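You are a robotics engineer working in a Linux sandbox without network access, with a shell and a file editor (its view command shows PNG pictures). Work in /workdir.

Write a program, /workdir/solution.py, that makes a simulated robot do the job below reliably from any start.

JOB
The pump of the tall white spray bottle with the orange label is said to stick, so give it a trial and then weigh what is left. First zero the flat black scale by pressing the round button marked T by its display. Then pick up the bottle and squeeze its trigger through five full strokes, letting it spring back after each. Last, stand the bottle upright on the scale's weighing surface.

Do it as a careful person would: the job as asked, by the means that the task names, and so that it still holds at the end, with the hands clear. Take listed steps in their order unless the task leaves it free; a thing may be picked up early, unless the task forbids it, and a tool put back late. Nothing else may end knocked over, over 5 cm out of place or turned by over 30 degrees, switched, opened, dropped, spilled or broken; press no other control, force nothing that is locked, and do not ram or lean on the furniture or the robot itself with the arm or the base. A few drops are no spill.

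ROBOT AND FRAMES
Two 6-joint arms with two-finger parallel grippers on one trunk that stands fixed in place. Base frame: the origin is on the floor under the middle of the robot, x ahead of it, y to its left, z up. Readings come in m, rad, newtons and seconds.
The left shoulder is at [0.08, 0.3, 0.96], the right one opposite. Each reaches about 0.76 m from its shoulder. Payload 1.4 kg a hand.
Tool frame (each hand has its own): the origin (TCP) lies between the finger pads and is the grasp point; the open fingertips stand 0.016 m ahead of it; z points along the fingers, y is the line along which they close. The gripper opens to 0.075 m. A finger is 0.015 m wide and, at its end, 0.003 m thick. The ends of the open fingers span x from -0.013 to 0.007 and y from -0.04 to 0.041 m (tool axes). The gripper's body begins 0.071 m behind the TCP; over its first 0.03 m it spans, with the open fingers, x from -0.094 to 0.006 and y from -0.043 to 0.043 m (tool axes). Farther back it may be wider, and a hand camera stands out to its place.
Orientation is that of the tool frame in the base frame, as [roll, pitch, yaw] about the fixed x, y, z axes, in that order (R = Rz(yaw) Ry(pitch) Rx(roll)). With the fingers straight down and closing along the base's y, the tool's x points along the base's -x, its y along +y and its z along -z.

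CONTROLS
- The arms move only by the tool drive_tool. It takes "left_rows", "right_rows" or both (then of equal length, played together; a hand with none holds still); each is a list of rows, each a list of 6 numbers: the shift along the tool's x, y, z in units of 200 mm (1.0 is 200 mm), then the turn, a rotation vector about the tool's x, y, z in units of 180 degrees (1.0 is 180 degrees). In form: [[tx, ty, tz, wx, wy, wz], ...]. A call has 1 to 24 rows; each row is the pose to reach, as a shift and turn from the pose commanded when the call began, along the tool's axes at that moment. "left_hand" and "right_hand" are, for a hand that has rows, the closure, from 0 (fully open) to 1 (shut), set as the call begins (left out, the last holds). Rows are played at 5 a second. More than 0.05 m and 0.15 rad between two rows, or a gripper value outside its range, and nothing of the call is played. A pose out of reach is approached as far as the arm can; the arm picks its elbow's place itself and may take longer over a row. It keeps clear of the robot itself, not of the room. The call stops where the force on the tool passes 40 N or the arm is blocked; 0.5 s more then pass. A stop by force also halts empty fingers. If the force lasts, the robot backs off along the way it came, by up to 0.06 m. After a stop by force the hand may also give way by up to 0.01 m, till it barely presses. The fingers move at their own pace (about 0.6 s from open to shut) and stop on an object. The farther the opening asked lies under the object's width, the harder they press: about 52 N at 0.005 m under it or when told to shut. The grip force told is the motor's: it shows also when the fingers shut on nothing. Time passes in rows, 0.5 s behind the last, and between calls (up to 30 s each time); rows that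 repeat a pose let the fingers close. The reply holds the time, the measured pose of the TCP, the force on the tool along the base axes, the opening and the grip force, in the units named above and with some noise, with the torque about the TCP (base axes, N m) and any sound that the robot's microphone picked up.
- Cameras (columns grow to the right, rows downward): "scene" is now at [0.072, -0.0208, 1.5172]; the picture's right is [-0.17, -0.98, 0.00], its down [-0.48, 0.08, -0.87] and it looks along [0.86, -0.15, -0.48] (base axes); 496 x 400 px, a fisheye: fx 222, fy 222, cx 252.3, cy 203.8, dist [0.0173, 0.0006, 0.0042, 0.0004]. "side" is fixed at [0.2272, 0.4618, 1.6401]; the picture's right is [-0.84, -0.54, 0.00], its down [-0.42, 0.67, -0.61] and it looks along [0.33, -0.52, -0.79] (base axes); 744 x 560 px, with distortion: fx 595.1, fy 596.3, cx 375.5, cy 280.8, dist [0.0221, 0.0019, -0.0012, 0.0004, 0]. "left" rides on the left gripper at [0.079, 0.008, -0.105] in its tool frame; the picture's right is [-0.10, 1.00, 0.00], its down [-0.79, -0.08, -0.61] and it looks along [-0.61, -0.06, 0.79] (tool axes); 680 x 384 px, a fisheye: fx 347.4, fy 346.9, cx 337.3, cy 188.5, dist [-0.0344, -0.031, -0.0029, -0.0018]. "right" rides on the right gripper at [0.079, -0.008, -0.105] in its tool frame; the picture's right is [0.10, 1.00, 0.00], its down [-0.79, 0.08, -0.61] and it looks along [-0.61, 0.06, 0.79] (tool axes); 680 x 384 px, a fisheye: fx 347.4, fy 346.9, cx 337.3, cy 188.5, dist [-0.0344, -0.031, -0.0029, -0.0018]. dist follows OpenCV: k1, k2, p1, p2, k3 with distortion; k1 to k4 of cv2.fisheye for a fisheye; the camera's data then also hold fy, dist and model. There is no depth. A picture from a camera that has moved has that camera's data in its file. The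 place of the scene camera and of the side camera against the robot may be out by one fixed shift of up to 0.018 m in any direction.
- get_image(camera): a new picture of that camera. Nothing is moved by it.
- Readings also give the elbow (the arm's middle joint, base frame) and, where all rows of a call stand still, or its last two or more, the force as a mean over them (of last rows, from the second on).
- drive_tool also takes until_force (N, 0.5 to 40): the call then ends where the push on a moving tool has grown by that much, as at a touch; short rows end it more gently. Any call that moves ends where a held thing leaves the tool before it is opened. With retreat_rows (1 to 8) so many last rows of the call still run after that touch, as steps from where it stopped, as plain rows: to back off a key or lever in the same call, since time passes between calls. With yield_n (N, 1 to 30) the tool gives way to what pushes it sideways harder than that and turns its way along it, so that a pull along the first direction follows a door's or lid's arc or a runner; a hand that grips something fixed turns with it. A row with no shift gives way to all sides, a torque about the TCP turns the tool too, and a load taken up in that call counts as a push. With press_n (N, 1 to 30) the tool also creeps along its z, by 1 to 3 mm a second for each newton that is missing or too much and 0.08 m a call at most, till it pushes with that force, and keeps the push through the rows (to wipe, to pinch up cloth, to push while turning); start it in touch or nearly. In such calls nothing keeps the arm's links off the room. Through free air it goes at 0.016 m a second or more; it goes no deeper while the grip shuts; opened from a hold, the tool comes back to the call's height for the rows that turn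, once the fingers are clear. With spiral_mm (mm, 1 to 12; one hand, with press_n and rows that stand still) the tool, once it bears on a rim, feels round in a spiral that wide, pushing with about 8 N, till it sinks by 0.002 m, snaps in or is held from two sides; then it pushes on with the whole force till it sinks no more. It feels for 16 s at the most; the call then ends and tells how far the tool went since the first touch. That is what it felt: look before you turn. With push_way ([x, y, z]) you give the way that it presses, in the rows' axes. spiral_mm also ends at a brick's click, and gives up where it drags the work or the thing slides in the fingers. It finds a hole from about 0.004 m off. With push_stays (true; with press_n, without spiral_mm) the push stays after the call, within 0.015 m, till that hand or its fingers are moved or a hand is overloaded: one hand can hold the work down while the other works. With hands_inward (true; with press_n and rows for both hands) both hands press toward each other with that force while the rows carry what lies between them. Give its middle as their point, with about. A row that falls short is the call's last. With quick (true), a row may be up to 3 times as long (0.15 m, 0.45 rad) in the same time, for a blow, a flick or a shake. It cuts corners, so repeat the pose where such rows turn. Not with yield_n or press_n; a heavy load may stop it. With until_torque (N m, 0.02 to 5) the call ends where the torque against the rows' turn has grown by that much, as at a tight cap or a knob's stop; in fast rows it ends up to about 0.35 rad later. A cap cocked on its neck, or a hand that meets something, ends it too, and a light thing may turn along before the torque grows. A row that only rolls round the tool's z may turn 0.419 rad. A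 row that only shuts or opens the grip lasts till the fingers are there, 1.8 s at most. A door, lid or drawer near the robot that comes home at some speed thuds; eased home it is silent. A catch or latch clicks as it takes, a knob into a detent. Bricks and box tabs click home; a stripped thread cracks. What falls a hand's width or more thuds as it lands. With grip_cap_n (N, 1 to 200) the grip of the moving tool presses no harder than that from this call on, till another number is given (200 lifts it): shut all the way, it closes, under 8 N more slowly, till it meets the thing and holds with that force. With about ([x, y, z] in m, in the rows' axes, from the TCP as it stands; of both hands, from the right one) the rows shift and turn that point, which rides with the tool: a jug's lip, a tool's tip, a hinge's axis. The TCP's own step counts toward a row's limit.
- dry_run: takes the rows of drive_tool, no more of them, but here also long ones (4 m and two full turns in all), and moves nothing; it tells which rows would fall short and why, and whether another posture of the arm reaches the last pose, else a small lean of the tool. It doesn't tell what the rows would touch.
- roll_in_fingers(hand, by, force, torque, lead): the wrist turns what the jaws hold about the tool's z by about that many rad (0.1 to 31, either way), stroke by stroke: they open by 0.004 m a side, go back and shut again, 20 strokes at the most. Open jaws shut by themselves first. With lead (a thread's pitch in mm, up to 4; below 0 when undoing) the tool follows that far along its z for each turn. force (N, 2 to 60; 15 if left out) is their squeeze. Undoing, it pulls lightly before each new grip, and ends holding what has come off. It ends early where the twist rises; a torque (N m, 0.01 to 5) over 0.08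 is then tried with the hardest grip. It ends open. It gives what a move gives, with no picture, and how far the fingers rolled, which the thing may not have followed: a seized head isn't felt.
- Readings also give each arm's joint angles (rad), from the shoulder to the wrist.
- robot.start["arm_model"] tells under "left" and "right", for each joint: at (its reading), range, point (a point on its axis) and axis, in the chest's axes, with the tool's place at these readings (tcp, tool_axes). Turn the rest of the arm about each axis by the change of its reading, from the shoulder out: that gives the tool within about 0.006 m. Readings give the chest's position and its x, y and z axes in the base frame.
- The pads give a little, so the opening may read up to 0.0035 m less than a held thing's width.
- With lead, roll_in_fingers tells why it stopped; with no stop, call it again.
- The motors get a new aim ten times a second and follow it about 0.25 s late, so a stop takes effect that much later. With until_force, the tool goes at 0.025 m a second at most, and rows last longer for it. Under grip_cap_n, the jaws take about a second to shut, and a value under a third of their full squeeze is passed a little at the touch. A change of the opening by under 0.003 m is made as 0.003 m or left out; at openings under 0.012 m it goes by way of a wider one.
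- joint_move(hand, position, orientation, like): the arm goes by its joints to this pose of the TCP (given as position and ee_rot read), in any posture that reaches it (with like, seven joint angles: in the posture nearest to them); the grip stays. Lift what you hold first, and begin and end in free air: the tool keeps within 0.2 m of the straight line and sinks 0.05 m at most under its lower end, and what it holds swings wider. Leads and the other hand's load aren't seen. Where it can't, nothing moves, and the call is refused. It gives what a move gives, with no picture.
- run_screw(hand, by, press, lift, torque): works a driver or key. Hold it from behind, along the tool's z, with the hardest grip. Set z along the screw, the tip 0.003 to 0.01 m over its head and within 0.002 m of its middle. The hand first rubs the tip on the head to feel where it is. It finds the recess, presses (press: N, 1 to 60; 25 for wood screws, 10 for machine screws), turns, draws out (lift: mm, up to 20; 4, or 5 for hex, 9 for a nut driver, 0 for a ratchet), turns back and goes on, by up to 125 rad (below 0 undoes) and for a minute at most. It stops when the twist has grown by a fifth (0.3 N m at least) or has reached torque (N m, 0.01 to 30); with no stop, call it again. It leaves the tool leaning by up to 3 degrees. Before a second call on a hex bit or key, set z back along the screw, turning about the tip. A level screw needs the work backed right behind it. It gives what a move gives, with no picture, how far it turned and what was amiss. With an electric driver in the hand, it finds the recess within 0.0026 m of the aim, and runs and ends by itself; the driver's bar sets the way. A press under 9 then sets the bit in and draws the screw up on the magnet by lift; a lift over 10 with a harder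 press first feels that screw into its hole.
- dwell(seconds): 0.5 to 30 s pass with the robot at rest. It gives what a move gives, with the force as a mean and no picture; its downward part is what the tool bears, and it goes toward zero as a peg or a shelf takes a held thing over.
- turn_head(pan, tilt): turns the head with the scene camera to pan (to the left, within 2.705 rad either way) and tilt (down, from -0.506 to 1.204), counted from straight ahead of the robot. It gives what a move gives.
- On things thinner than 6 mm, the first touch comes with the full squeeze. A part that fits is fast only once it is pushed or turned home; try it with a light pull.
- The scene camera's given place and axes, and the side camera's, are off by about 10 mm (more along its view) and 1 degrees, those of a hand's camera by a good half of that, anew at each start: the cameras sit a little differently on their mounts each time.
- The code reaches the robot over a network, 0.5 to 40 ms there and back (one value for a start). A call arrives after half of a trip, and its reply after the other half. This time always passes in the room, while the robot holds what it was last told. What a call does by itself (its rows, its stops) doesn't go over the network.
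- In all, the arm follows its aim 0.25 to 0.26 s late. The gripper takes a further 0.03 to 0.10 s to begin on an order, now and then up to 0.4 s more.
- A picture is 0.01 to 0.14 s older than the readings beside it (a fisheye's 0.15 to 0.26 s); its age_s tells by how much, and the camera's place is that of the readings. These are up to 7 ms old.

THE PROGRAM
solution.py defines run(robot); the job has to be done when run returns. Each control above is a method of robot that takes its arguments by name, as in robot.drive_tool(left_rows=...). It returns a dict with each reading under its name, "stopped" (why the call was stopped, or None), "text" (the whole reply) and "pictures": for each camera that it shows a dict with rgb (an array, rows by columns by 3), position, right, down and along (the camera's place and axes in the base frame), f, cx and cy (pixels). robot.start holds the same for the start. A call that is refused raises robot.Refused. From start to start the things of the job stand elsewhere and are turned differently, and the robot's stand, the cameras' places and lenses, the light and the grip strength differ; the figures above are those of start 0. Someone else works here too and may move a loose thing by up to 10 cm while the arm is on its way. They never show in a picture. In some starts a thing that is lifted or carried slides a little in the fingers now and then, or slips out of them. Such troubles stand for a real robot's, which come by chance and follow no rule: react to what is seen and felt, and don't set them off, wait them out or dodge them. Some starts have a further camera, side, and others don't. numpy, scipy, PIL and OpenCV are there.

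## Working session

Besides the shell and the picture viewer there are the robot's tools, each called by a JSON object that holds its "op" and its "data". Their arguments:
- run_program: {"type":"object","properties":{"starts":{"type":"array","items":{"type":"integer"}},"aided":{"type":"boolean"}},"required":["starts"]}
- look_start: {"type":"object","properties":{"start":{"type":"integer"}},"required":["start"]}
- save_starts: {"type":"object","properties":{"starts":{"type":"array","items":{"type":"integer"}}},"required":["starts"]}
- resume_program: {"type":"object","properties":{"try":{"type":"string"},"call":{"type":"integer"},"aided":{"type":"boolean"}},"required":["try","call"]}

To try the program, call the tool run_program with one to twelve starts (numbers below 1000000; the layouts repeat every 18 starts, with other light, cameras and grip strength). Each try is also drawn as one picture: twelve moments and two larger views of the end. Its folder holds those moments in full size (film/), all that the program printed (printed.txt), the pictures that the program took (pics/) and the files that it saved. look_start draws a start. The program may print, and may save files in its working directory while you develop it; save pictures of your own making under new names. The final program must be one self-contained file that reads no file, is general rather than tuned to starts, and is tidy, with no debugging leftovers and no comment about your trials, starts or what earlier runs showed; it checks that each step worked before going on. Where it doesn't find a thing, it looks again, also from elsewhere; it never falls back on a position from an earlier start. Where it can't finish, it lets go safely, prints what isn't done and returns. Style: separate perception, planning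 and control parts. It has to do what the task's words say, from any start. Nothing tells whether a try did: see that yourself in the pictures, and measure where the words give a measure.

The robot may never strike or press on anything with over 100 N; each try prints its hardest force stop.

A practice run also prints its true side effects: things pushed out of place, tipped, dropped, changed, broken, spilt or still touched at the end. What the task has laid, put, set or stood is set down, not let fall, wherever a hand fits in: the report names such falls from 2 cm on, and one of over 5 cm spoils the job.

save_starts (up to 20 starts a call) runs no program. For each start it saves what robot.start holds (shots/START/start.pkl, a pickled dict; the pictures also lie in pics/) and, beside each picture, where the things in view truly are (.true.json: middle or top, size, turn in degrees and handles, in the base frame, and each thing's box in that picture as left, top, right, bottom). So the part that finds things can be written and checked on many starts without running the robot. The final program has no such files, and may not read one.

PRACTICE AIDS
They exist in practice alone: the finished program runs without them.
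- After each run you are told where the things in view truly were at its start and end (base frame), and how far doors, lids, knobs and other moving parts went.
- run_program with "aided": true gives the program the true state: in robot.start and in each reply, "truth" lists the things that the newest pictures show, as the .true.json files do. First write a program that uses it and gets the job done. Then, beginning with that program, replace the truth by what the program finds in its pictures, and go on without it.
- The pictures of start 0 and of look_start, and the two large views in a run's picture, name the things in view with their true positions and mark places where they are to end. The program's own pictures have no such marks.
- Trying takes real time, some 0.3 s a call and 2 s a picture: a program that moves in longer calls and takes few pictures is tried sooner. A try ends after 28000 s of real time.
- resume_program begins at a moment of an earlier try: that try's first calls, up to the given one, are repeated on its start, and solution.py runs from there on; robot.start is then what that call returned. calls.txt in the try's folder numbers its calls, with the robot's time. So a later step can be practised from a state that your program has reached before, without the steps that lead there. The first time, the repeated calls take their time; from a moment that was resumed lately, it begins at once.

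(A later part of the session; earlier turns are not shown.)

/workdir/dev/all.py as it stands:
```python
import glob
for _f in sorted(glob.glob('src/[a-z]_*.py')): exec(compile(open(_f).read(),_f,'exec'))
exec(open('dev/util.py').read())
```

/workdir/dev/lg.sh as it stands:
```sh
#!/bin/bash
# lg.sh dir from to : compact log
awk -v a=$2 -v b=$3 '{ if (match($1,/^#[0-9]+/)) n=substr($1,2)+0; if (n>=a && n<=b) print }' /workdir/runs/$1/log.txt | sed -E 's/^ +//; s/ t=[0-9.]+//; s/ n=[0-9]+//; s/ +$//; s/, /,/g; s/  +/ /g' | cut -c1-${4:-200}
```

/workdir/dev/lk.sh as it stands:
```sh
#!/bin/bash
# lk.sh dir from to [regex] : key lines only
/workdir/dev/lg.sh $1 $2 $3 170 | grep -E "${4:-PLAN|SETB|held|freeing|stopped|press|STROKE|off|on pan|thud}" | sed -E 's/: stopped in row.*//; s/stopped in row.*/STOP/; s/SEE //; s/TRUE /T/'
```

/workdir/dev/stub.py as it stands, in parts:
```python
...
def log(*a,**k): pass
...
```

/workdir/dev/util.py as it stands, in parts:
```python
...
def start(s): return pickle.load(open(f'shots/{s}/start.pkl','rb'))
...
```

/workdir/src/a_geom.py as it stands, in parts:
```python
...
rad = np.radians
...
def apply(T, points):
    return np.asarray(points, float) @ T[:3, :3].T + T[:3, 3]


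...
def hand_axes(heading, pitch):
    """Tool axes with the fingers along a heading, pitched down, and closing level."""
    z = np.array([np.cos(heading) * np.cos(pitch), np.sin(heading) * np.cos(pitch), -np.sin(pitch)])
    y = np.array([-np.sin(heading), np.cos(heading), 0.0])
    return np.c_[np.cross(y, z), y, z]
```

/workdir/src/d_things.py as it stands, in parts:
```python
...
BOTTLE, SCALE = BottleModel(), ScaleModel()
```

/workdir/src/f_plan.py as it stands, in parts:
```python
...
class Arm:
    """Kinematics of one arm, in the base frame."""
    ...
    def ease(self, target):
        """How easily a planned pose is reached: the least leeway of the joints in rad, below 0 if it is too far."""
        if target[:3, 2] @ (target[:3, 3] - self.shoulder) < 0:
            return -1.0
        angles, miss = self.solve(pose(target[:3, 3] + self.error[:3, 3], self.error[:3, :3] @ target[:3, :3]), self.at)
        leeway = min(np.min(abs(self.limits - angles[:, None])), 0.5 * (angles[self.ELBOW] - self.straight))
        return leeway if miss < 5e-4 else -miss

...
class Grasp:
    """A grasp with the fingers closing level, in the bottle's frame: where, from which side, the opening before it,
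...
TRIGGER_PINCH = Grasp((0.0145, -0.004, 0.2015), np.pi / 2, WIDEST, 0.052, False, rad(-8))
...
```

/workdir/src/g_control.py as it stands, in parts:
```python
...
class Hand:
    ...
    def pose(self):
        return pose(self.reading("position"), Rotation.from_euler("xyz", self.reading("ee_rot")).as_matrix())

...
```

View /workdir/v/a.png

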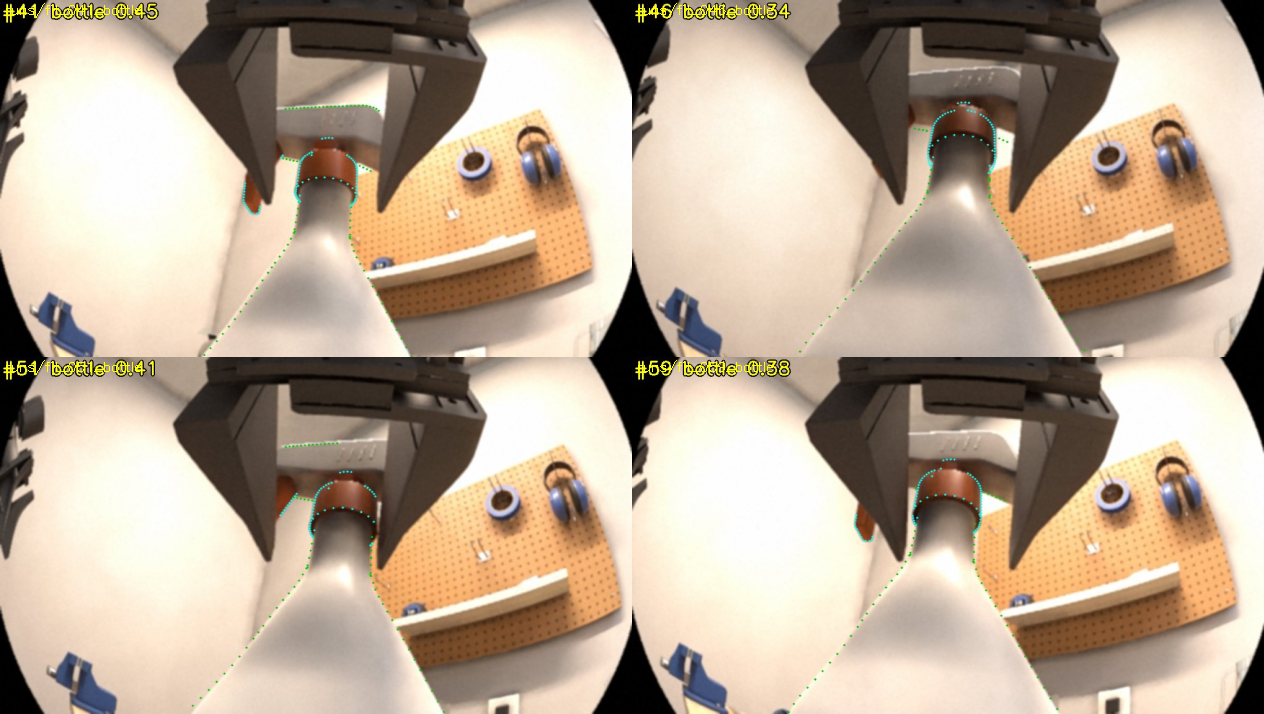

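```bash
cd /workdir && cat dev/stub.py; cat > dev/clr.py <<'E'
exec(open('dev/stub.py').read())
from scipy.ndimage import distance_transform_edt, map_coordinates
from scipy.spatial import ConvexHull, Delaunay
S=BOTTLE.solid
pad=30
cells=np.pad(S.cells,pad)
D,idx=distance_transform_edt(cells==0,return_indices=True)
hull=np.array([[6.5,0,16],[6.5,2.8,15],[6.5,7.3,-10.5],[6.5,24,-50.8],[6.5,0,-50.8],[-8.3,0,14],[-8.3,2.8,14],[-31.3,0,-12],[-31.3,4,-12],[-49.2,0,-34],[-49.2,8,-34],[-49,0,-50]])
g=np.mgrid[-50:7:1.,0:25:1.,-51:17:1.].reshape(3,-1).T
F=np.vstack([g[Delaunay(hull).find_simplex(g)>=0],hull])/1000
def clr(tool,opening):
    out=[]
    for side in (-1,1):
        P=apply(tool,(F+[0,opening/2,0])*[1,side,1])
        q=((P-S.low)/S.CELL+pad)
        ok=np.all((q>0)&(q<np.array(cells.shape)-1),1)
        d=map_coordinates(D,q[ok].T,order=1); i=d.argmin()
        near=idx[(slice(None),)+tuple(np.round(q[ok][i]).astype(int))]
        out.append((round(d[i],1),np.round((near-pad)+S.low*1000).astype(int).tolist()))
    return out
if __name__=='__main__':
  for z,y,op,x in ((0.198,0.004,0.05,0),(0.194,0.004,0.05,0),(0.192,0.004,0.05,0),(0.192,0.002,0.05,0),(0.190,0.004,0.05,0),(0.192,0.004,0.048,0),(0.192,0.004,0.05,0.001),(0.194,0.004,0.05,0.001)):
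    print('z',z,'y',y,'op',op,'x',x)
    for pitch in (0,-10):
        for skew in (-10,0,10):
            G=Grasp((x,y,z),-np.pi/2,op,0.032,False,rad(pitch),rad(skew))
            print('  ',pitch,skew,clr(G.tool,op))
  print('pinch',clr(TRIGGER_PINCH.tool,0.075))
E
python3 dev/clr.py
```

```text
exec(open('dev/all.py').read())
def log(*a,**k): pass
def shot(*a,**k): pass
def mm(v): return '['+' '.join(f'{1000*x:.0f}' for x in v)+']'
def dg(v): return '['+' '.join(f'{np.degrees(x):.0f}' for x in np.atleast_1d(v))+']'
def _truth(): return ''
z 0.198 y 0.004 op 0.05 x 0
   0 -10 [(np.float64(6.6), [-31, 10, 227]), (np.float64(3.1), [39, 6, 202])]
   0 0 [(np.float64(3.0), [-31, 10, 227]), (np.float64(5.8), [39, 6, 202])]
   0 10 [(np.float64(0.0), [-30, 10, 228]), (np.float64(7.8), [39, 6, 203])]
   -10 -10 [(np.float64(9.3), [-16, 4, 213]), (np.float64(3.3), [39, 6, 201])]
   -10 0 [(np.float64(6.7), [-31, 10, 227]), (np.float64(6.1), [39, 6, 202])]
   -10 10 [(np.float64(3.3), [-33, 10, 226]), (np.float64(7.9), [39, 6, 201])]
z 0.194 y 0.004 op 0.05 x 0
   0 -10 [(np.float64(9.3), [-16, 4, 212]), (np.float64(3.5), [39, 6, 201])]
   0 0 [(np.float64(5.8), [-33, 10, 226]), (np.float64(6.2), [39, 6, 201])]
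   0 10 [(np.float64(2.0), [-31, 10, 227]), (np.float64(7.8), [39, 5, 201])]
   -10 -10 [(np.float64(9.3), [-16, 4, 210]), (np.float64(4.2), [39, 6, 201])]
   -10 0 [(np.float64(9.0), [-16, 4, 211]), (np.float64(6.5), [39, 6, 201])]
   -10 10 [(np.float64(6.5), [-33, 10, 226]), (np.float64(8.0), [39, 6, 201])]
z 0.192 y 0.004 op 0.05 x 0
   0 -10 [(np.float64(9.3), [-16, 4, 210]), (np.float64(4.1), [39, 6, 201])]
   0 0 [(np.float64(7.3), [-31, 10, 227]), (np.float64(6.6), [39, 6, 201])]
   0 10 [(np.float64(3.4), [-33, 10, 226]), (np.float64(8.2), [39, 6, 201])]
   -10 -10 [(np.float64(9.3), [-16, 4, 209]), (np.float64(4.8), [39, 6, 201])]
   -10 0 [(np.float64(9.0), [-16, 4, 209]), (np.float64(7.2), [39, 6, 201])]
   -10 10 [(np.float64(8.1), [-33, 10, 226]), (np.float64(8.4), [39, 6, 201])]
z 0.192 y 0.002 op 0.05 x 0
   0 -10 [(np.float64(8.9), [-16, 4, 211]), (np.float64(3.2), [39, 6, 201])]
   0 0 [(np.float64(5.8), [-31, 10, 227]), (np.float64(6.2), [39, 6, 201])]
   0 10 [(np.float64(2.1), [-33, 10, 226]), (np.float64(8.1), [39, 5, 201])]
   -10 -10 [(np.float64(8.9), [-16, 4, 209]), (np.float64(4.0), [39, 6, 201])]
   -10 0 [(np.float64(9.0), [-16, 3, 210]), (np.float64(6.7), [39, 6, 201])]
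   -10 10 [(np.float64(6.8), [-33, 10, 226]), (np.float64(8.3), [39, 5, 201])]
z 0.19 y 0.004 op 0.05 x 0
   0 -10 [(np.float64(9.3), [-16, 4, 209]), (np.float64(4.4), [39, 6, 201])]
   0 0 [(np.float64(8.5), [-31, 10, 227]), (np.float64(7.1), [39, 6, 201])]
   0 10 [(np.float64(4.8), [-33, 10, 226]), (np.float64(8.5), [39, 6, 201])]
   -10 -10 [(np.float64(9.6), [-16, 4, 209]), (np.float64(5.3), [39, 6, 201])]
   -10 0 [(np.float64(9.1), [-16, 4, 209]), (np.float64(7.6), [39, 6, 201])]
   -10 10 [(np.float64(8.6), [-16, -2, 209]), (np.float64(8.9), [39, 5, 201])]
z 0.192 y 0.004 op 0.048 x 0
   0 -10 [(np.float64(8.3), [-16, 4, 210]), (np.float64(5.1), [39, 6, 201])]
   0 0 [(np.float64(7.7), [-31, 10, 227]), (np.float64(7.5), [39, 6, 201])]
   0 10 [(np.float64(3.8), [-31, 10, 227]), (np.float64(8.3), [16, 4, 210])]
   -10 -10 [(np.float64(8.3), [-16, 4, 209]), (np.float64(5.6), [39, 6, 201])]
   -10 0 [(np.float64(8.0), [-16, 4, 209]), (np.float64(8.0), [16, 4, 209])]
   -10 10 [(np.float64(7.2), [-16, -3, 209]), (np.float64(8.3), [16, 4, 209])]
z 0.192 y 0.004 op 0.05 x 0.001
   0 -10 [(np.float64(8.3), [-16, 4, 210]), (np.float64(3.1), [39, 6, 201])]
   0 0 [(np.float64(7.7), [-31, 10, 227]), (np.float64(5.7), [39, 6, 201])]
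   0 10 [(np.float64(3.7), [-31, 10, 227]), (np.float64(7.3), [39, 6, 201])]
   -10 -10 [(np.float64(8.3), [-16, 4, 209]), (np.float64(4.0), [39, 6, 201])]
   -10 0 [(np.float64(8.0), [-16, 4, 209]), (np.float64(6.2), [39, 6, 201])]
   -10 10 [(np.float64(7.2), [-16, -3, 209]), (np.float64(7.4), [39, 6, 201])]
z 0.194 y 0.004 op 0.05 x 0.001
   0 -10 [(np.float64(8.3), [-16, 4, 212]), (np.float64(2.8), [39, 6, 201])]
   0 0 [(np.float64(6.2), [-31, 10, 227]), (np.float64(5.2), [39, 6, 201])]
   0 10 [(np.float64(2.4), [-31, 10, 227]), (np.float64(6.9), [39, 5, 201])]
   -10 -10 [(np.float64(8.3), [-16, 4, 210]), (np.float64(3.3), [39, 6, 201])]
   -10 0 [(np.float64(8.0), [-16, 4, 211]), (np.float64(5.6), [39, 6, 201])]
   -10 10 [(np.float64(6.8), [-33, 10, 226]), (np.float64(7.0), [39, 6, 201])]
pinch [(np.float64(6.0), [46, -6, 220]), (np.float64(4.7), [-30, -10, 228])]
```

```bash
cd /workdir && cat > dev/slips.py <<'E'
import glob,re,numpy as np
for f in sorted(glob.glob('runs/*/log.txt')):
    L=open(f).read().split('\n')
    for i,l in enumerate(L):
        if 'left the tool' in l and 'SETB' not in l and l.startswith('#'):
            hand=l.split()[1]
            def sees(rng):
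                for j in rng:
                    m=re.match(r'#(\d+) SEE bottle m=([\d.]+) s=\d+ \[(-?\d+) (-?\d+) (\d+)\] up\[.*?\] h\[(-?\d+)\](.*)',L[j])
                    if m: yield j,m
            b=next(sees(range(i,0,-1)),None)
            a=None
            for j in range(i,len(L)):
                if 'tcp in bottle' in L[j]: a=next(sees(range(j,0,-1))); break
            plan=[x for x in L[:i] if 'PLAN' in x and 'grasp' in x]
            if not b or not a: print(f[5:18],'no after',plan[-1][:50] if plan else ''); continue
            B,A=[np.array([float(m[1].group(k)) for k in (3,4,5,6)]) for m in (b,a)]
            h=np.radians(B[3]); d=A-B
            print(f[5:18],l.split()[0],hand,plan[-1].split('place')[0][-22:],'fwd %.0f left %.0f dz %.0f dh %.0f'%(d[0]*np.cos(h)+d[1]*np.sin(h),-d[0]*np.sin(h)+d[1]*np.cos(h),d[2],d[3]),b[1].group(7),'>',a[1].group(7))
E
python3 dev/slips.py
cat > dev/reach.py <<'E'
exec(open('dev/stub.py').read())
import pickle
s=pickle.load(open('shots/0/start.pkl','rb'))
arm=Arm(s['arm_model']['right'],pose(s['chest position'],np.transpose(s['chest axes'])))
print(np.round(arm.limits,2).tolist(),arm.shoulder)
for p in (90,80,70,60,50,40,30):
    r=[r for r in np.arange(0.3,0.8,0.005) if arm.ease(pose([0.08+r,-0.3,0.892],hand_axes(0,rad(p))))>0.03]
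    print(p,min(r),max(r))
E
cat dev/all.py | head -20; python3 dev/reach.py
```

```text
006_start0/lo no after #61 PLAN left 0.94 grasp[0 0 0] place[615 -80 860]
007_start1/lo #43 r t 0.62 grasp[0 -10 0]  fwd 4 left -11 dz 0 dh 0  TRUE [635 -199] y64 t1 f0 >  TRUE [646 -200] y64 t0 f0
007_start1/lo #66 r ght 0.73 grasp[0 0 0]  fwd 3 left -3 dz 0 dh -1  TRUE [647 -200] y65 t0 f0 >  TRUE [651 -199] y66 t0 f0
import glob
for _f in sorted(glob.glob('src/[a-z]_*.py')): exec(compile(open(_f).read(),_f,'exec'))
exec(open('dev/util.py').read())
[[-2.58, 3.02], [-1.54, 2.06], [0.03, 3.05], [-1.54, 1.54], [0.03, 3.11], [-2.06, 2.06]] [ 0.08 -0.3   0.96]
90 0.3 0.4350000000000001
80 0.3 0.48000000000000015
70 0.3 0.5250000000000001
60 0.3 0.5700000000000003
50 0.3 0.6150000000000002
40 0.3 0.6550000000000002
30 0.3 0.6900000000000004Traceback (most recent call last):
  File "/workdir/dev/slips.py", line 19, in <module>
    print(f[5:18],l.split()[0],hand,plan[-1].split('place')[0][-22:],'fwd %.0f left %.0f dz %.0f dh %.0f'%(d[0]*np.cos(h)+d[1]*np.sin(h),-d[0]*np.sin(h)+d[1]*np.cos(h),d[2],d[3]),b[1].group(7),'>',a[1].group(7))
                                    ~~~~^^^^
IndexError: list index out of range
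```

```bash
cd /workdir && sed -i "s/plan\[-1\].split('place')\[0\]\[-22:\]/(plan or [''])[-1].split('place')[0][-22:]/; s/f\[5:18\]/f[5:].split('\/')[0]/g" dev/slips.py && python3 dev/slips.py | sed 's/TRUE //g'
```

```text
006_start0 no after #61 PLAN left 0.94 grasp[0 0 0] place[615 -80 860]
007_start1 #43 r t 0.62 grasp[0 -10 0]  fwd 4 left -11 dz 0 dh 0  [635 -199] y64 t1 f0 >  [646 -200] y64 t0 f0
007_start1 #66 r ght 0.73 grasp[0 0 0]  fwd 3 left -3 dz 0 dh -1  [647 -200] y65 t0 f0 >  [651 -199] y66 t0 f0
008_start3 #29 r  fwd 12 left 6 dz 1 dh 1  [614 -205] y-4 t0 f0 >  [625 -201] y-3 t0 f0
009_start0 #103 l eft 0.95 grasp[0 0 0]  fwd 11 left 2 dz 1 dh -2  [606 -68] y-40 t0 f0 >  [614 -73] y-42 t0 f0
009_start0 #131 l eft 0.93 grasp[0 0 0]  fwd 7 left 5 dz 0 dh -2  [614 -74] y-42 t0 f0 >  [623 -76] y-43 t0 f0
011_start111 #51 r t 0.79 grasp[0 0 -10]  fwd 6 left 2 dz 0 dh 1  [615 -205] y-4 t0 f0 >  [620 -203] y-3 t0 f0
011_start111 #112 l t 0.97 grasp[0 0 -10]  fwd 1 left 1 dz -20 dh 0  [623 -26] y-12 t0 f13 >  [624 -26] y-12 t0 f0
011_start120 #85 l t 0.93 grasp[0 0 -10]  fwd 3 left 0 dz 1 dh -3  [659 -69] y-23 t0 f0 >  [661 -70] y-24 t0 f0
012_start113 #85 r ght 0.80 grasp[0 0 0]  fwd 13 left -1 dz 1 dh 5  [642 -154] y19 t0 f0 >  [655 -152] y20 t0 f0
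012_start113 #147 l t 0.96 grasp[0 0 -10]  fwd 6 left -10 dz 1 dh -1  [555 -48] y-6 t0 f0 >  [560 -59] y-7 t0 f0
012_start118 #99 l t 0.84 grasp[0 0 -10]  fwd 6 left -4 dz 0 dh -2  [615 -137] y-32 t0 f0 >  [618 -143] y-33 t0 f0
012_start118 #128 l t 0.91 grasp[0 0 -10]  fwd -21 left 14 dz -21 dh -3  [622 -146] y-35 t3 f11 >  [610 -120] y-37 t0 f0
015_start313 no after #260 PLAN right grasp[0 0 0] place[625 -120 842] s
015_start315 #284 l N left grasp[0 0 -10]  fwd 5 left -3 dz 0 dh -1  > 
015_start315 #310 l N left grasp[0 0 -10]  fwd 0 left -1 dz 0 dh -1  > 
017_start313 #100 r AN right grasp[0 0 0]  fwd 11 left 10 dz 1 dh -1  > 
018_start404 #107 l N left grasp[0 0 -10]  fwd 11 left 1 dz 0 dh 1  > 
018_start404 no after #114 PLAN left grasp[0 0 -10] place[640 -80 863] s
018_start413 #50 r  right grasp[0 0 -10]  fwd 8 left 3 dz 0 dh 2  > 
```

```bash
cd /workdir && cat > dev/mkreplay.py <<'E'
# mkreplay.py RUN first last cap  -> solution.py that replays calls first..last
import pickle,sys
run,a,b,cap=sys.argv[1],int(sys.argv[2]),int(sys.argv[3]),float(sys.argv[4])
C=pickle.load(open(f'runs/{run}/calls.pkl','rb'))
calls=[(k,arg) for k,arg,_ in C[a:b+1]]
open('solution.py','w').write(f'''
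CALLS={calls!r}
CAP={cap}
def show(tag,r):
    t={{t['name']:t for t in r.get('truth',[])}}.get('spray bottle')
    print(tag,r.get('t'),[r.get(h+'_'+k) for h in ('left','right') for k in ('opening','grip_force')],r.get('stopped') and 'STOP',t and (t['centre'],t['yaw'],t['tilt'],t['foot_top_z']),r.get('heard'))
def run(robot):
    first=True
    for k,a in CALLS:
        if first and k=='drive_tool' and CAP: a=dict(a,grip_cap_n=CAP); first=False
        r=getattr(robot,k)(**a); show(k,r)
        if r.get('stopped'): break
    for i in range(3): show('dwell',robot.dwell(seconds=0.5))
    show('img',robot.get_image(camera='scene'))
''')
E
python3 dev/mkreplay.py 018_start404 127 135 0; sed -n 124,138p runs/018_start404/calls.txt | cut -c1-120
```

```text
124 222.7 s drive_tool
125 223.7 s drive_tool
126 223.7 s get_image
127 225.5 s drive_tool
128 225.5 s get_image
129 228.1 s drive_tool
130 230.6 s drive_tool
131 233.2 s drive_tool
132 235.7 s drive_tool
133 238.2 s drive_tool
134 238.2 s get_image
135 240.8 s drive_tool
136 242.3 s drive_tool
137 245.1 s drive_tool
138 248.8 s drive_tool
```

{"op": "resume_program", "data": {"try": "018_start404", "call": 126, "aided": true}}

```text
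start 404: the program ran to its end; ended at 244 s after 13 calls; force stops 0; side effects: spray tipped; spray trigger was pressed out of turn; spray was dropped, not set down; picture: runs/019_start404/film.png
truly, at the start (base frame, m): parts scale tare button middle [0.579, 0.045, 0.879], slid to -0.0 (shut 0.0, open 0.002); spray bottle middle [0.655, -0.229, 0.995], turned -19.0 degrees; spray bottle trigger middle [0.62, -0.218, 1.085], turned to -0.0 degrees (shut 0.0, open 20.0); parts scale pan top [0.683, 0.1, 0.878], turned -90.0 degrees; parts scale middle [0.665, 0.1, 0.869], turned -90.0 degrees; big nut middle [0.692, 0.505, 0.864], turned -70.0 degrees; big nut middle [0.71, 0.485, 0.864], turned -90.0 degrees; long bolt middle [0.697, 0.568, 0.865], turned -138.0 degrees; long bolt middle [0.748, 0.518, 0.865], turned -98.0 degrees; wire brush middle [0.806, 0.27, 0.88], turned -88.0 degrees; left workbench drawer middle [0.779, 0.369, 0.735], slid to 0.0 (shut 0.0, open 0.544); right workbench drawer middle [0.779, -0.369, 0.735], slid to 0.0 (shut 0.0, open 0.544); vice jaw middle [0.535, 0.7, 0.93], slid to 0.0 (shut 0.0, open 0.08); cross screwdriver middle [0.825, -0.38, 0.875], turned 98.0 degrees
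truly, at the end (base frame, m): parts scale tare button middle [0.579, 0.045, 0.879], slid to -0.0 (shut 0.0, open 0.002); spray bottle middle [0.749, -0.261, 0.887], turned -148.0 degrees; spray bottle trigger middle [0.828, -0.318, 0.885], turned to -0.0 degrees (shut 0.0, open 20.0); parts scale pan top [0.683, 0.1, 0.878], turned -90.0 degrees; parts scale middle [0.665, 0.1, 0.869], turned -90.0 degrees
truly, parts that move: parts scale tare button slides from 0 (shut) to 2 (open) mm: -0 at the start, -0 to 2 on the way, -0 at the end; spray bottle trigger turns from 0 (shut) to 20 (open) degrees: -0 at the start, -0 to -0 on the way, -0 at the end; left workbench drawer slides from 0 (shut) to 544 (open) mm: 0 at the start, 0 to 0 on the way, 0 at the end; right workbench drawer slides from 0 (shut) to 544 (open) mm: 0 at the start, 0 to 0 on the way, 0 at the end; vice jaw slides from 0 (shut) to 80 (open) mm: 0 at the start, 0 to 0 on the way, 0 at the end; bracket bolt turns from 0 (shut) to 200 (open) degrees: 0 at the start, 0 to 0 on the way, 0 at the end; started nail slides from 0 (shut) to 24 (open) mm: 0 at the start, 0 to 0 on the way, 0 at the end; started screw turns from 0 (shut) to 1656 (open) degrees: 0 at the start, 0 to 0 on the way, 0 at the end
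drive_tool 225.2 [0.0239, 59.7, 0.075, 0.1] None ([0.663, -0.085, 0.995], 138.0, 0, [0.86, 1.13]) None
get_image None [None, None, None, None] None ([0.663, -0.085, 0.995], 138.0, 0, [0.86, 1.13]) None
drive_tool 227.7 [0.0239, 59.7, 0.075, 0.1] None ([0.663, -0.085, 0.995], 138.0, 0, [0.86, 1.13]) None
drive_tool 230.2 [0.0239, 60.2, 0.075, 0.1] None ([0.662, -0.086, 0.995], 138.0, 0, [0.86, 1.13]) None
drive_tool 232.7 [0.0239, 60.8, 0.075, 0.0] None ([0.661, -0.087, 0.995], 137.0, 1, [0.86, 1.131]) None
drive_tool 235.3 [0.0239, 59.7, 0.075, 0.1] None ([0.663, -0.089, 1.002], 137.0, 1, [0.866, 1.138]) None
drive_tool 237.8 [0.0239, 60.5, 0.075, 0.0] None ([0.666, -0.091, 1.017], 137.0, 4, [0.879, 1.155]) None
get_image None [None, None, None, None] None ([0.666, -0.091, 1.017], 137.0, 4, [0.879, 1.155]) None
drive_tool 240.6 [0.0, 46.1, 0.075, 0.0] STOP ([0.749, -0.261, 0.887], -148.0, 91, [0.856, 0.919]) click
dwell 241.6 [0.0, 45.6, 0.075, 0.1] None ([0.749, -0.261, 0.887], -148.0, 91, [0.855, 0.92]) None
dwell 242.6 [0.0, 46.1, 0.075, 0.0] None ([0.749, -0.261, 0.887], -148.0, 91, [0.855, 0.92]) None
dwell 243.6 [0.0, 46.2, 0.075, 0.1] None ([0.749, -0.261, 0.887], -148.0, 91, [0.855, 0.92]) None
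img None [None, None, None, None] None ([0.749, -0.261, 0.887], -148.0, 91, [0.855, 0.92]) None
```

```bash
cd /workdir && python3 dev/mkreplay.py 018_start404 127 135 25
```

```text
(no output)
```

{"op": "resume_program", "data": {"try": "018_start404", "call": 126, "aided": true}}

```text
start 404: the program ran to its end; ended at 245 s after 13 calls; force stops 0; side effects: spray bottle was let fall 3 cm into its place; picture: runs/020_start404/film.png
truly, at the start (base frame, m): parts scale tare button middle [0.579, 0.045, 0.879], slid to -0.0 (shut 0.0, open 0.002); spray bottle middle [0.655, -0.229, 0.995], turned -19.0 degrees; spray bottle trigger middle [0.62, -0.218, 1.085], turned to -0.0 degrees (shut 0.0, open 20.0); parts scale pan top [0.683, 0.1, 0.878], turned -90.0 degrees; parts scale middle [0.665, 0.1, 0.869], turned -90.0 degrees; big nut middle [0.692, 0.505, 0.864], turned -70.0 degrees; big nut middle [0.71, 0.485, 0.864], turned -90.0 degrees; long bolt middle [0.697, 0.568, 0.865], turned -138.0 degrees; long bolt middle [0.748, 0.518, 0.865], turned -98.0 degrees; wire brush middle [0.806, 0.27, 0.88], turned -88.0 degrees; left workbench drawer middle [0.779, 0.369, 0.735], slid to 0.0 (shut 0.0, open 0.544); right workbench drawer middle [0.779, -0.369, 0.735], slid to 0.0 (shut 0.0, open 0.544); vice jaw middle [0.535, 0.7, 0.93], slid to 0.0 (shut 0.0, open 0.08); cross screwdriver middle [0.825, -0.38, 0.875], turned 98.0 degrees
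truly, at the end (base frame, m): parts scale tare button middle [0.579, 0.045, 0.879], slid to -0.0 (shut 0.0, open 0.002); spray bottle middle [0.666, -0.092, 0.995], turned 139.0 degrees; spray bottle trigger middle [0.694, -0.116, 1.085], turned to -0.0 degrees (shut 0.0, open 20.0); parts scale pan top [0.683, 0.1, 0.878], turned -90.0 degrees
truly, parts that move: parts scale tare button slides from 0 (shut) to 2 (open) mm: -0 at the start, -0 to -0 on the way, -0 at the end; spray bottle trigger turns from 0 (shut) to 20 (open) degrees: -0 at the start, -0 to -0 on the way, -0 at the end; left workbench drawer slides from 0 (shut) to 544 (open) mm: 0 at the start, 0 to 0 on the way, 0 at the end; right workbench drawer slides from 0 (shut) to 544 (open) mm: 0 at the start, 0 to 0 on the way, 0 at the end; vice jaw slides from 0 (shut) to 80 (open) mm: 0 at the start, 0 to 0 on the way, 0 at the end; started screw turns from 0 (shut) to 1656 (open) degrees: 0 at the start, 0 to 0 on the way, 0 at the end; started nail slides from 0 (shut) to 24 (open) mm: 0 at the start, 0 to 0 on the way, 0 at the end
drive_tool 227.4 [0.024, 24.2, 0.075, 0.1] None ([0.663, -0.085, 0.995], 137.0, 0, [0.86, 1.13]) None
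get_image None [None, None, None, None] None ([0.663, -0.085, 0.995], 137.0, 0, [0.86, 1.13]) None
drive_tool 229.9 [0.0239, 23.3, 0.075, 0.0] None ([0.663, -0.085, 0.995], 137.0, 0, [0.86, 1.13]) None
drive_tool 232.4 [0.0239, 23.9, 0.075, 0.1] None ([0.662, -0.086, 0.995], 137.0, 0, [0.86, 1.13]) None
drive_tool 234.9 [0.0239, 24.5, 0.075, 0.0] None ([0.662, -0.087, 0.995], 137.0, 1, [0.86, 1.131]) None
drive_tool 237.5 [0.0239, 23.4, 0.075, 0.1] None ([0.663, -0.089, 1.004], 137.0, 1, [0.868, 1.14]) None
drive_tool 240.0 [0.0239, 22.8, 0.075, 0.1] None ([0.666, -0.09, 1.02], 137.0, 4, [0.882, 1.159]) None
get_image None [None, None, None, None] None ([0.666, -0.09, 1.02], 137.0, 4, [0.882, 1.159]) None
drive_tool 242.3 [0.0001, 0.1, 0.075, 0.1] STOP ([0.663, -0.092, 0.996], 139.0, 1, [0.859, 1.132]) None
dwell 243.3 [0.0001, 0.0, 0.075, 0.1] None ([0.667, -0.091, 0.995], 139.0, 0, [0.86, 1.13]) None
dwell 244.3 [0.0001, 0.1, 0.075, 0.0] None ([0.666, -0.092, 0.995], 139.0, 0, [0.86, 1.13]) None
dwell 245.3 [0.0001, 0.1, 0.075, 0.1] None ([0.666, -0.092, 0.995], 139.0, 0, [0.86, 1.13]) None
img None [None, None, None, None] None ([0.666, -0.092, 0.995], 139.0, 0, [0.86, 1.13]) None
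```

```bash
cd /workdir && python3 - <<'E'
import glob,re
for f in sorted(glob.glob('runs/01[0-8]*/log.txt')):
    out=[];cur=[]
    for l in open(f):
        m=re.match(r'#(\d+) held \[(-?\d+) (-?\d+) (\d+)\]',l)
        if 'PLAN' in l and 'grasp' in l and cur: out.append(cur);cur=[]
        if m and int(m.group(4))>230: cur.append((int(m.group(1)),int(m.group(4))))
    out.append(cur)
    s=[' '.join(f'{n}:{z}' for n,z in c) for c in out if c and max(z for _,z in c)-c[0][1]>=4]
    if s: print(f.split('/')[1],s)
E
python3 dev/mkreplay.py 018_start404 127 135 14
```

```text
010_start13 ['100:250 108:250 112:250 115:257 153:257 157:257']
010_start4 ['110:249 116:250 120:255 123:256 163:265', '194:255 200:255 204:261 209:261']
011_start114 ['90:251 98:251 100:251 102:252 143:256']
011_start120 ['105:249 113:249 116:254 118:254 161:255 165:255']
012_start113 ['170:248 177:248 180:249 183:249 235:252 239:252']
012_start118 ['120:252 127:257']
012_start122 ['130:250 137:250 141:250 143:250 191:256 196:255']
015_start310 ['131:253 138:253 141:254 144:259 195:265']
017_start313 ['160:251 166:252 168:258 170:259 214:257 218:258']
018_start409 ['226:251 232:254 234:253 237:259 281:260 285:260']
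018_start413 ['70:251 76:255 79:255', '112:249 117:249 120:250 124:250 171:257']
```

{"op": "resume_program", "data": {"try": "018_start404", "call": 126, "aided": true}}

```text
start 404: the program ran to its end; ended at 239 s after 9 calls; force stops 0; side effects: none; picture: runs/021_start404/film.png
truly, at the start (base frame, m): parts scale tare button middle [0.579, 0.045, 0.879], slid to -0.0 (shut 0.0, open 0.002); spray bottle middle [0.655, -0.229, 0.995], turned -19.0 degrees; spray bottle trigger middle [0.62, -0.218, 1.085], turned to -0.0 degrees (shut 0.0, open 20.0); parts scale pan top [0.683, 0.1, 0.878], turned -90.0 degrees; parts scale middle [0.665, 0.1, 0.869], turned -90.0 degrees; big nut middle [0.692, 0.505, 0.864], turned -70.0 degrees; big nut middle [0.71, 0.485, 0.864], turned -90.0 degrees; long bolt middle [0.697, 0.568, 0.865], turned -138.0 degrees; long bolt middle [0.748, 0.518, 0.865], turned -98.0 degrees; wire brush middle [0.806, 0.27, 0.88], turned -88.0 degrees; left workbench drawer middle [0.779, 0.369, 0.735], slid to 0.0 (shut 0.0, open 0.544); right workbench drawer middle [0.779, -0.369, 0.735], slid to 0.0 (shut 0.0, open 0.544); vice jaw middle [0.535, 0.7, 0.93], slid to 0.0 (shut 0.0, open 0.08); cross screwdriver middle [0.825, -0.38, 0.875], turned 98.0 degrees
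truly, at the end (base frame, m): parts scale tare button middle [0.579, 0.045, 0.879], slid to -0.0 (shut 0.0, open 0.002); spray bottle middle [0.663, -0.089, 0.995], turned 137.0 degrees; spray bottle trigger middle [0.69, -0.114, 1.085], turned to -0.0 degrees (shut 0.0, open 20.0); parts scale pan top [0.683, 0.1, 0.878], turned -90.0 degrees; parts scale middle [0.665, 0.1, 0.869], turned -90.0 degrees; hammer middle [0.848, -0.09, 0.876], turned -93.0 degrees
truly, parts that move: parts scale tare button slides from 0 (shut) to 2 (open) mm: -0 at the start, -0 to -0 on the way, -0 at the end; spray bottle trigger turns from 0 (shut) to 20 (open) degrees: -0 at the start, -0 to -0 on the way, -0 at the end; left workbench drawer slides from 0 (shut) to 544 (open) mm: 0 at the start, 0 to 0 on the way, 0 at the end; right workbench drawer slides from 0 (shut) to 544 (open) mm: 0 at the start, 0 to 0 on the way, 0 at the end; vice jaw slides from 0 (shut) to 80 (open) mm: 0 at the start, 0 to 0 on the way, 0 at the end; started screw turns from 0 (shut) to 1656 (open) degrees: 0 at the start, 0 to 0 on the way, 0 at the end; started nail slides from 0 (shut) to 24 (open) mm: 0 at the start, 0 to 0 on the way, 0 at the end
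drive_tool 228.2 [0.024, 17.6, 0.075, 0.1] None ([0.663, -0.085, 0.995], 138.0, 0, [0.86, 1.13]) None
get_image None [None, None, None, None] None ([0.663, -0.085, 0.995], 138.0, 0, [0.86, 1.13]) None
drive_tool 230.7 [0.024, 16.4, 0.075, 0.1] None ([0.663, -0.085, 0.995], 137.0, 0, [0.86, 1.13]) None
drive_tool 233.2 [0.024, 17.0, 0.075, 0.1] None ([0.662, -0.086, 0.995], 137.0, 0, [0.86, 1.13]) None
drive_tool 235.9 [0.0, 36.8, 0.075, 0.0] STOP ([0.663, -0.089, 0.995], 137.0, 0, [0.86, 1.13]) None
dwell 236.9 [0.0, 35.4, 0.075, 0.1] None ([0.663, -0.089, 0.995], 137.0, 0, [0.86, 1.13]) None
dwell 237.9 [0.0, 36.1, 0.075, 0.1] None ([0.663, -0.089, 0.995], 137.0, 0, [0.86, 1.13]) None
dwell 238.9 [0.0, 35.8, 0.075, 0.1] None ([0.663, -0.089, 0.995], 137.0, 0, [0.86, 1.13]) None
img None [None, None, None, None] None ([0.663, -0.089, 0.995], 137.0, 0, [0.86, 1.13]) None
```

```bash
cd /workdir && for r in 018_start408 018_start411 018_start399; do echo $r; dev/lk.sh $r 0 130 'PLAN|held' | head -6; done
cat > dev/mkcap.py <<'E'
import pickle,sys
run,a,b=sys.argv[1],int(sys.argv[2]),int(sys.argv[3])
C=pickle.load(open(f'runs/{run}/calls.pkl','rb'))
calls=[(k,arg) for k,arg,_ in C[a:b+1] if k=='drive_tool']
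hand=[k for k in calls[0][1] if k.endswith('_rows')][0][:-5]
open('solution.py','w').write(f'''
CALLS={calls!r}
H={hand!r}
def show(tag,r):
    t={{t['name']:t for t in r.get('truth',[])}}.get('spray bottle')
    print(tag,r.get(H+'_grip_force'),r.get('stopped') and 'STOP',t and (round(1000*(r[H+'_position'][2]-t['centre'][2])),t['tilt'],t['foot_top_z'][0]),end=' | ')
def run(robot):
    first=True
    for k,a in CALLS:
        if first: a=dict(a,grip_cap_n=36); first=False
        r=getattr(robot,k)(**a)
    show('lifted',r)
    for cap in range(32,9,-2):
        r=robot.drive_tool(**{{H+'_rows':[[0]*6]*10,H+'_hand':1.0,'grip_cap_n':cap}}); show(cap,r)
        if r.get('stopped') or r[H+'_opening']<0.01: break
''')
E
```

```text
018_start408
#32 PLAN right grasp[0 0 -10] place[655 -65 844] stand[-33 120][-22]
#47 held [-2 1 251][5 2 -1]
#52 held [-4 1 251][-1 0 -0]
#56 held [-4 1 251][-1 -0 -0]
#65 PLAN left grasp[0 0 -10] place[655 -60 844] standNone
#80 held [-5 1 251][-0 2 0]
018_start411
#30 PLAN right grasp[0 0 0] place[605 -105 845] stand[39 103][-13]
#43 held [-6 1 251][3 -1 0]
#49 held [-6 -0 251][2 -0 1]
#51 held [-5 0 251][1 -0 0]
#60 PLAN left grasp[0 0 -10] place[605 -90 845] standNone
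#85 held [-5 1 253][3 -0 -1]
018_start399
#28 PLAN right grasp[0 0 -10] place[635 -10 860] stand[8 192][-3]
#43 held [-4 0 253][-0 0 -0]
#49 held [-4 0 253][-0 -0 -0]
#52 held [-3 0 253][-0 -1 0]
#61 PLAN left grasp[0 0 -10] place[635 -10 860] standNone
#78 held [-3 -1 252][-0 0 0]
```

```bash
cd /workdir && python3 dev/mkcap.py 018_start408 46 52
```

```text
(no output)
```

{"op": "resume_program", "data": {"try": "018_start408", "call": 45, "aided": true}}

```text
start 408: the program ran to its end; ended at 118 s after 17 calls; force stops 0; side effects: spray is still touched; picture: runs/022_start408/film.png
truly, at the start (base frame, m): parts scale tare button middle [0.629, 0.045, 0.879], slid to -0.0 (shut 0.0, open 0.002); spray bottle middle [0.697, -0.187, 0.995], turned 169.0 degrees; spray bottle trigger middle [0.733, -0.195, 1.085], turned to -0.0 degrees (shut 0.0, open 20.0); parts scale pan top [0.733, 0.1, 0.878], turned -90.0 degrees; big nut middle [0.65, 0.48, 0.864], turned -50.0 degrees; long bolt middle [0.691, 0.531, 0.865], turned 20.0 degrees; parts scale middle [0.715, 0.1, 0.869], turned -90.0 degrees; big nut middle [0.742, 0.505, 0.864], turned -70.0 degrees; big nut middle [0.76, 0.485, 0.864], turned -90.0 degrees; vice jaw middle [0.585, 0.7, 0.93], slid to 0.0 (shut 0.0, open 0.08); long bolt middle [0.747, 0.568, 0.865], turned -138.0 degrees
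truly, at the end (base frame, m): parts scale tare button middle [0.629, 0.045, 0.879], slid to -0.0 (shut 0.0, open 0.002); spray bottle middle [0.701, -0.186, 1.003], turned 169.0 degrees; spray bottle trigger middle [0.735, -0.194, 1.094], turned to -0.0 degrees (shut 0.0, open 20.0); parts scale pan top [0.733, 0.1, 0.878], turned -90.0 degrees; hammer middle [0.898, -0.09, 0.876], turned -93.0 degrees; cross screwdriver middle [0.875, -0.38, 0.875], turned 98.0 degrees; started screw middle [1.0, -0.14, 0.902], turned to 0.0 degrees (shut 0.0, open 1656.0); parts scale middle [0.715, 0.1, 0.869], turned -90.0 degrees; pine batten middle [1.005, -0.08, 0.882], turned -95.0 degrees; started nail middle [1.01, -0.02, 0.911], slid to 0.0 (shut 0.0, open 0.024); steel parts dish middle [1.0, -0.35, 0.881], turned -90.0 degrees; right workbench drawer middle [0.829, -0.369, 0.735], slid to 0.0 (shut 0.0, open 0.544)
truly, parts that move: parts scale tare button slides from 0 (shut) to 2 (open) mm: -0 at the start, -0 to 2 on the way, -0 at the end; spray bottle trigger turns from 0 (shut) to 20 (open) degrees: -0 at the start, -0 to -0 on the way, -0 at the end; vice jaw slides from 0 (shut) to 80 (open) mm: 0 at the start, 0 to 0 on the way, 0 at the end; bracket bolt turns from 0 (shut) to 200 (open) degrees: 0 at the start, 0 to 0 on the way, 0 at the end; left workbench drawer slides from 0 (shut) to 544 (open) mm: 0 at the start, 0 to 0 on the way, 0 at the end; started nail slides from 0 (shut) to 24 (open) mm: 0 at the start, 0 to 0 on the way, 0 at the end; started screw turns from 0 (shut) to 1656 (open) degrees: 0 at the start, 0 to 0 on the way, 0 at the end; right workbench drawer slides from 0 (shut) to 544 (open) mm: 0 at the start, 0 to 0 on the way, 0 at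 the end
lifted 33.6 None (108, 2, 0.872) | 32 34.2 None (109, 2, 0.871) | 30 33.4 None (108, 2, 0.871) | 28 28.1 None (109, 2, 0.871) | 26 28.5 None (108, 2, 0.87) | 24 28.6 None (108, 2, 0.87) | 22 22.0 None (109, 2, 0.87) | 20 22.3 None (108, 2, 0.869) | 18 17.0 None (109, 2, 0.868) | 16 16.4 None (109, 1, 0.868) | 14 16.7 None (109, 1, 0.868) | 12 11.2 None (108, 1, 0.867) | 10 10.9 None (109, 1, 0.867) |
```

```bash
cd /workdir && python3 dev/mkcap.py 018_start411 42 49
```

```text
(no output)
```

{"op": "resume_program", "data": {"try": "018_start411", "call": 41, "aided": true}}

```text
start 411: the program ran to its end; ended at 114 s after 18 calls; force stops 0; side effects: spray is still touched; picture: runs/023_start411/film.png
truly, at the start (base frame, m): parts scale tare button middle [0.579, -0.005, 0.879], slid to -0.0 (shut 0.0, open 0.002); spray bottle middle [0.59, -0.225, 0.995], turned -152.0 degrees; spray bottle trigger middle [0.622, -0.207, 1.085], turned to -0.0 degrees (shut 0.0, open 20.0); parts scale pan top [0.683, 0.05, 0.878], turned -90.0 degrees; big nut middle [0.6, 0.43, 0.864], turned -50.0 degrees; long bolt middle [0.641, 0.481, 0.865], turned 20.0 degrees; big nut middle [0.692, 0.455, 0.864], turned -70.0 degrees; big nut middle [0.71, 0.435, 0.864], turned -90.0 degrees; vice screw bar middle [0.46, 0.65, 0.906], turned to 0.0 degrees (shut 0.0, open 200.0); parts scale middle [0.665, 0.05, 0.869], turned -90.0 degrees; long bolt middle [0.697, 0.518, 0.865], turned -138.0 degrees; vice jaw middle [0.535, 0.65, 0.93], slid to 0.0 (shut 0.0, open 0.08); long bolt middle [0.748, 0.468, 0.865], turned -98.0 degrees; left workbench drawer middle [0.779, 0.319, 0.735], slid to 0.0 (shut 0.0, open 0.544); wire brush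 middle [0.806, 0.22, 0.88], turned -88.0 degrees; right workbench drawer middle [0.779, -0.419, 0.735], slid to 0.0 (shut 0.0, open 0.544)
truly, at the end (base frame, m): parts scale tare button middle [0.579, -0.005, 0.879], slid to -0.0 (shut 0.0, open 0.002); spray bottle middle [0.599, -0.223, 1.017], turned -152.0 degrees; spray bottle trigger middle [0.626, -0.206, 1.109], turned to -0.0 degrees (shut 0.0, open 20.0); parts scale pan top [0.683, 0.05, 0.878], turned -90.0 degrees; hammer middle [0.848, -0.14, 0.876], turned -93.0 degrees; parts scale middle [0.665, 0.05, 0.869], turned -90.0 degrees; vice screw bar middle [0.46, 0.65, 0.906], turned to 0.0 degrees (shut 0.0, open 200.0); long bolt middle [0.641, 0.481, 0.865], turned 20.0 degrees; cross screwdriver middle [0.825, -0.43, 0.875], turned 98.0 degrees; vice jaw middle [0.535, 0.65, 0.93], slid to 0.0 (shut 0.0, open 0.08); started screw middle [0.95, -0.19, 0.902], turned to 0.0 degrees (shut 0.0, open 1656.0); big nut middle [0.692, 0.455, 0.864], turned -70.0 degrees
truly, parts that move: parts scale tare button slides from 0 (shut) to 2 (open) mm: -0 at the start, -0 to 2 on the way, -0 at the end; spray bottle trigger turns from 0 (shut) to 20 (open) degrees: -0 at the start, -0 to -0 on the way, -0 at the end; vice screw bar turns from 0 (shut) to 200 (open) degrees: 0 at the start, 0 to 0 on the way, 0 at the end; vice jaw slides from 0 (shut) to 80 (open) mm: 0 at the start, 0 to 0 on the way, 0 at the end; left workbench drawer slides from 0 (shut) to 544 (open) mm: 0 at the start, 0 to 0 on the way, 0 at the end; right workbench drawer slides from 0 (shut) to 544 (open) mm: 0 at the start, 0 to 0 on the way, 0 at the end; started nail slides from 0 (shut) to 24 (open) mm: 0 at the start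, 0 to 0 on the way, 0 at the end; started screw turns from 0 (shut) to 1656 (open) degrees: 0 at the start, 0 to 0 on the way, 0 at the end
lifted 33.4 None (115, 4, 0.883) | 32 33.6 None (116, 4, 0.882) | 30 33.4 None (115, 4, 0.882) | 28 26.6 None (116, 4, 0.882) | 26 26.3 None (116, 4, 0.881) | 24 25.8 None (115, 4, 0.881) | 22 20.7 None (116, 4, 0.881) | 20 21.0 None (116, 4, 0.88) | 18 21.1 None (115, 4, 0.88) | 16 16.0 None (116, 3, 0.88) | 14 15.9 None (115, 3, 0.88) | 12 16.1 None (115, 3, 0.879) | 10 10.8 None (116, 3, 0.879) |
```

```bash
cd /workdir && cat dev/ed.py; grep -l plan_fetch dev/*.py; cat dev/util.py | head -40
```

```text
def sub(f,a,b,n=1):
    f=[x for x in __import__('glob').glob('/workdir/src/*.py') if x.split('/')[-1][0]==f][0] if len(f)==1 else f
    s=open(f).read(); assert s.count(a)==n,(f,s.count(a),a); open(f,'w').write(s.replace(a,b))
dev/sol_015.py
dev/t9.py
import pickle,glob,json,sys,time,os
import numpy as np, cv2
np.set_printoptions(precision=3,suppress=True,linewidth=200)
def meas(rep,h): return pose(rep[h+'_position'],Rotation.from_euler('xyz',rep[h+'_ee_rot']).as_matrix())
def ldpic(f):
    p=json.load(open(f[:-4]+'.json')); p['rgb']=cv2.imread(f)[...,::-1].copy(); return p
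def start(s): return pickle.load(open(f'shots/{s}/start.pkl','rb'))
def things(s):
    th={}
    for f in glob.glob(f'shots/{s%18}/pics/*.true.json'):
        for t in json.load(open(f))['things']: th[t['name']]=t
    return th
def true_bottle(s):
    th=things(s); b=th['spray bottle']; return upright([*b['centre'][:2],0.86],rad(b['yaw']+180))
def overlay(view,model,T,z=2,box=None,txt='',flip=False):
    im=cv2.resize(np.clip(view.rgb,0,255).astype(np.uint8)[...,::-1],None,fx=z,fy=z,interpolation=cv2.INTER_CUBIC)
    pts,px,ac,k,l=outline_in(view,model,T)
    col={1:(0,255,0),2:(255,0,255),3:(255,255,0),4:(0,200,0)}
    for p,kk in zip(px,k): cv2.circle(im,tuple(np.round(((p+.5)*z-.5)*8).astype(int)),8,col[kk],-1,cv2.LINE_AA,3)
    if box is not None:
        c=((px.max(0)+px.min(0))/2 if len(px) else np.array([340,190.]))*z
        im=cv2.getRectSubPix(im,box,(float(round(c[0])),float(round(c[1]))))
    if flip: im=im[::-1,::-1].copy()
    cv2.putText(im,txt,(3,13),0,0.42,(0,0,0),3); cv2.putText(im,txt,(3,13),0,0.42,(0,255,255),1)
    return im
def sheet(ims,cols,f='v/a.png'):
    ims=list(ims)
    while len(ims)%cols: ims.append(ims[0]*0)
    cv2.imwrite(f,np.vstack([np.hstack(ims[i:i+cols]) for i in range(0,len(ims),cols)]))
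NOM={h:untwist(np.mean([twist(inverse(meas(start(s),h))@View(start(s)['pictures'][h]).pose) for s in range(6)],0)) for h in('left','right')}
_M={}
def mount(d,h):
    if (d,h) not in _M: _M[d,h]=calibrate_mount(ldpic(f'{d}/pics/000_{h}.png'),NOM[h],0.075).pose
    return _M[d,h]
def handview(f,opening=0.075):
    h='left' if 'left' in f else 'right'; v=View(ldpic(f)); tool=v.pose@inverse(NOM[h])
    v.pose=tool@mount(f.split('/pics')[0],h); v.tool=tool; hide_gripper(v,tool,opening); v.name=f.replace('runs/','').replace('/pics','').replace('start','s')[:-4]; return v
class SideView(View):
    def __init__(s,p): super().__init__(p); s.free[:]=1
    def project(s,P):
```

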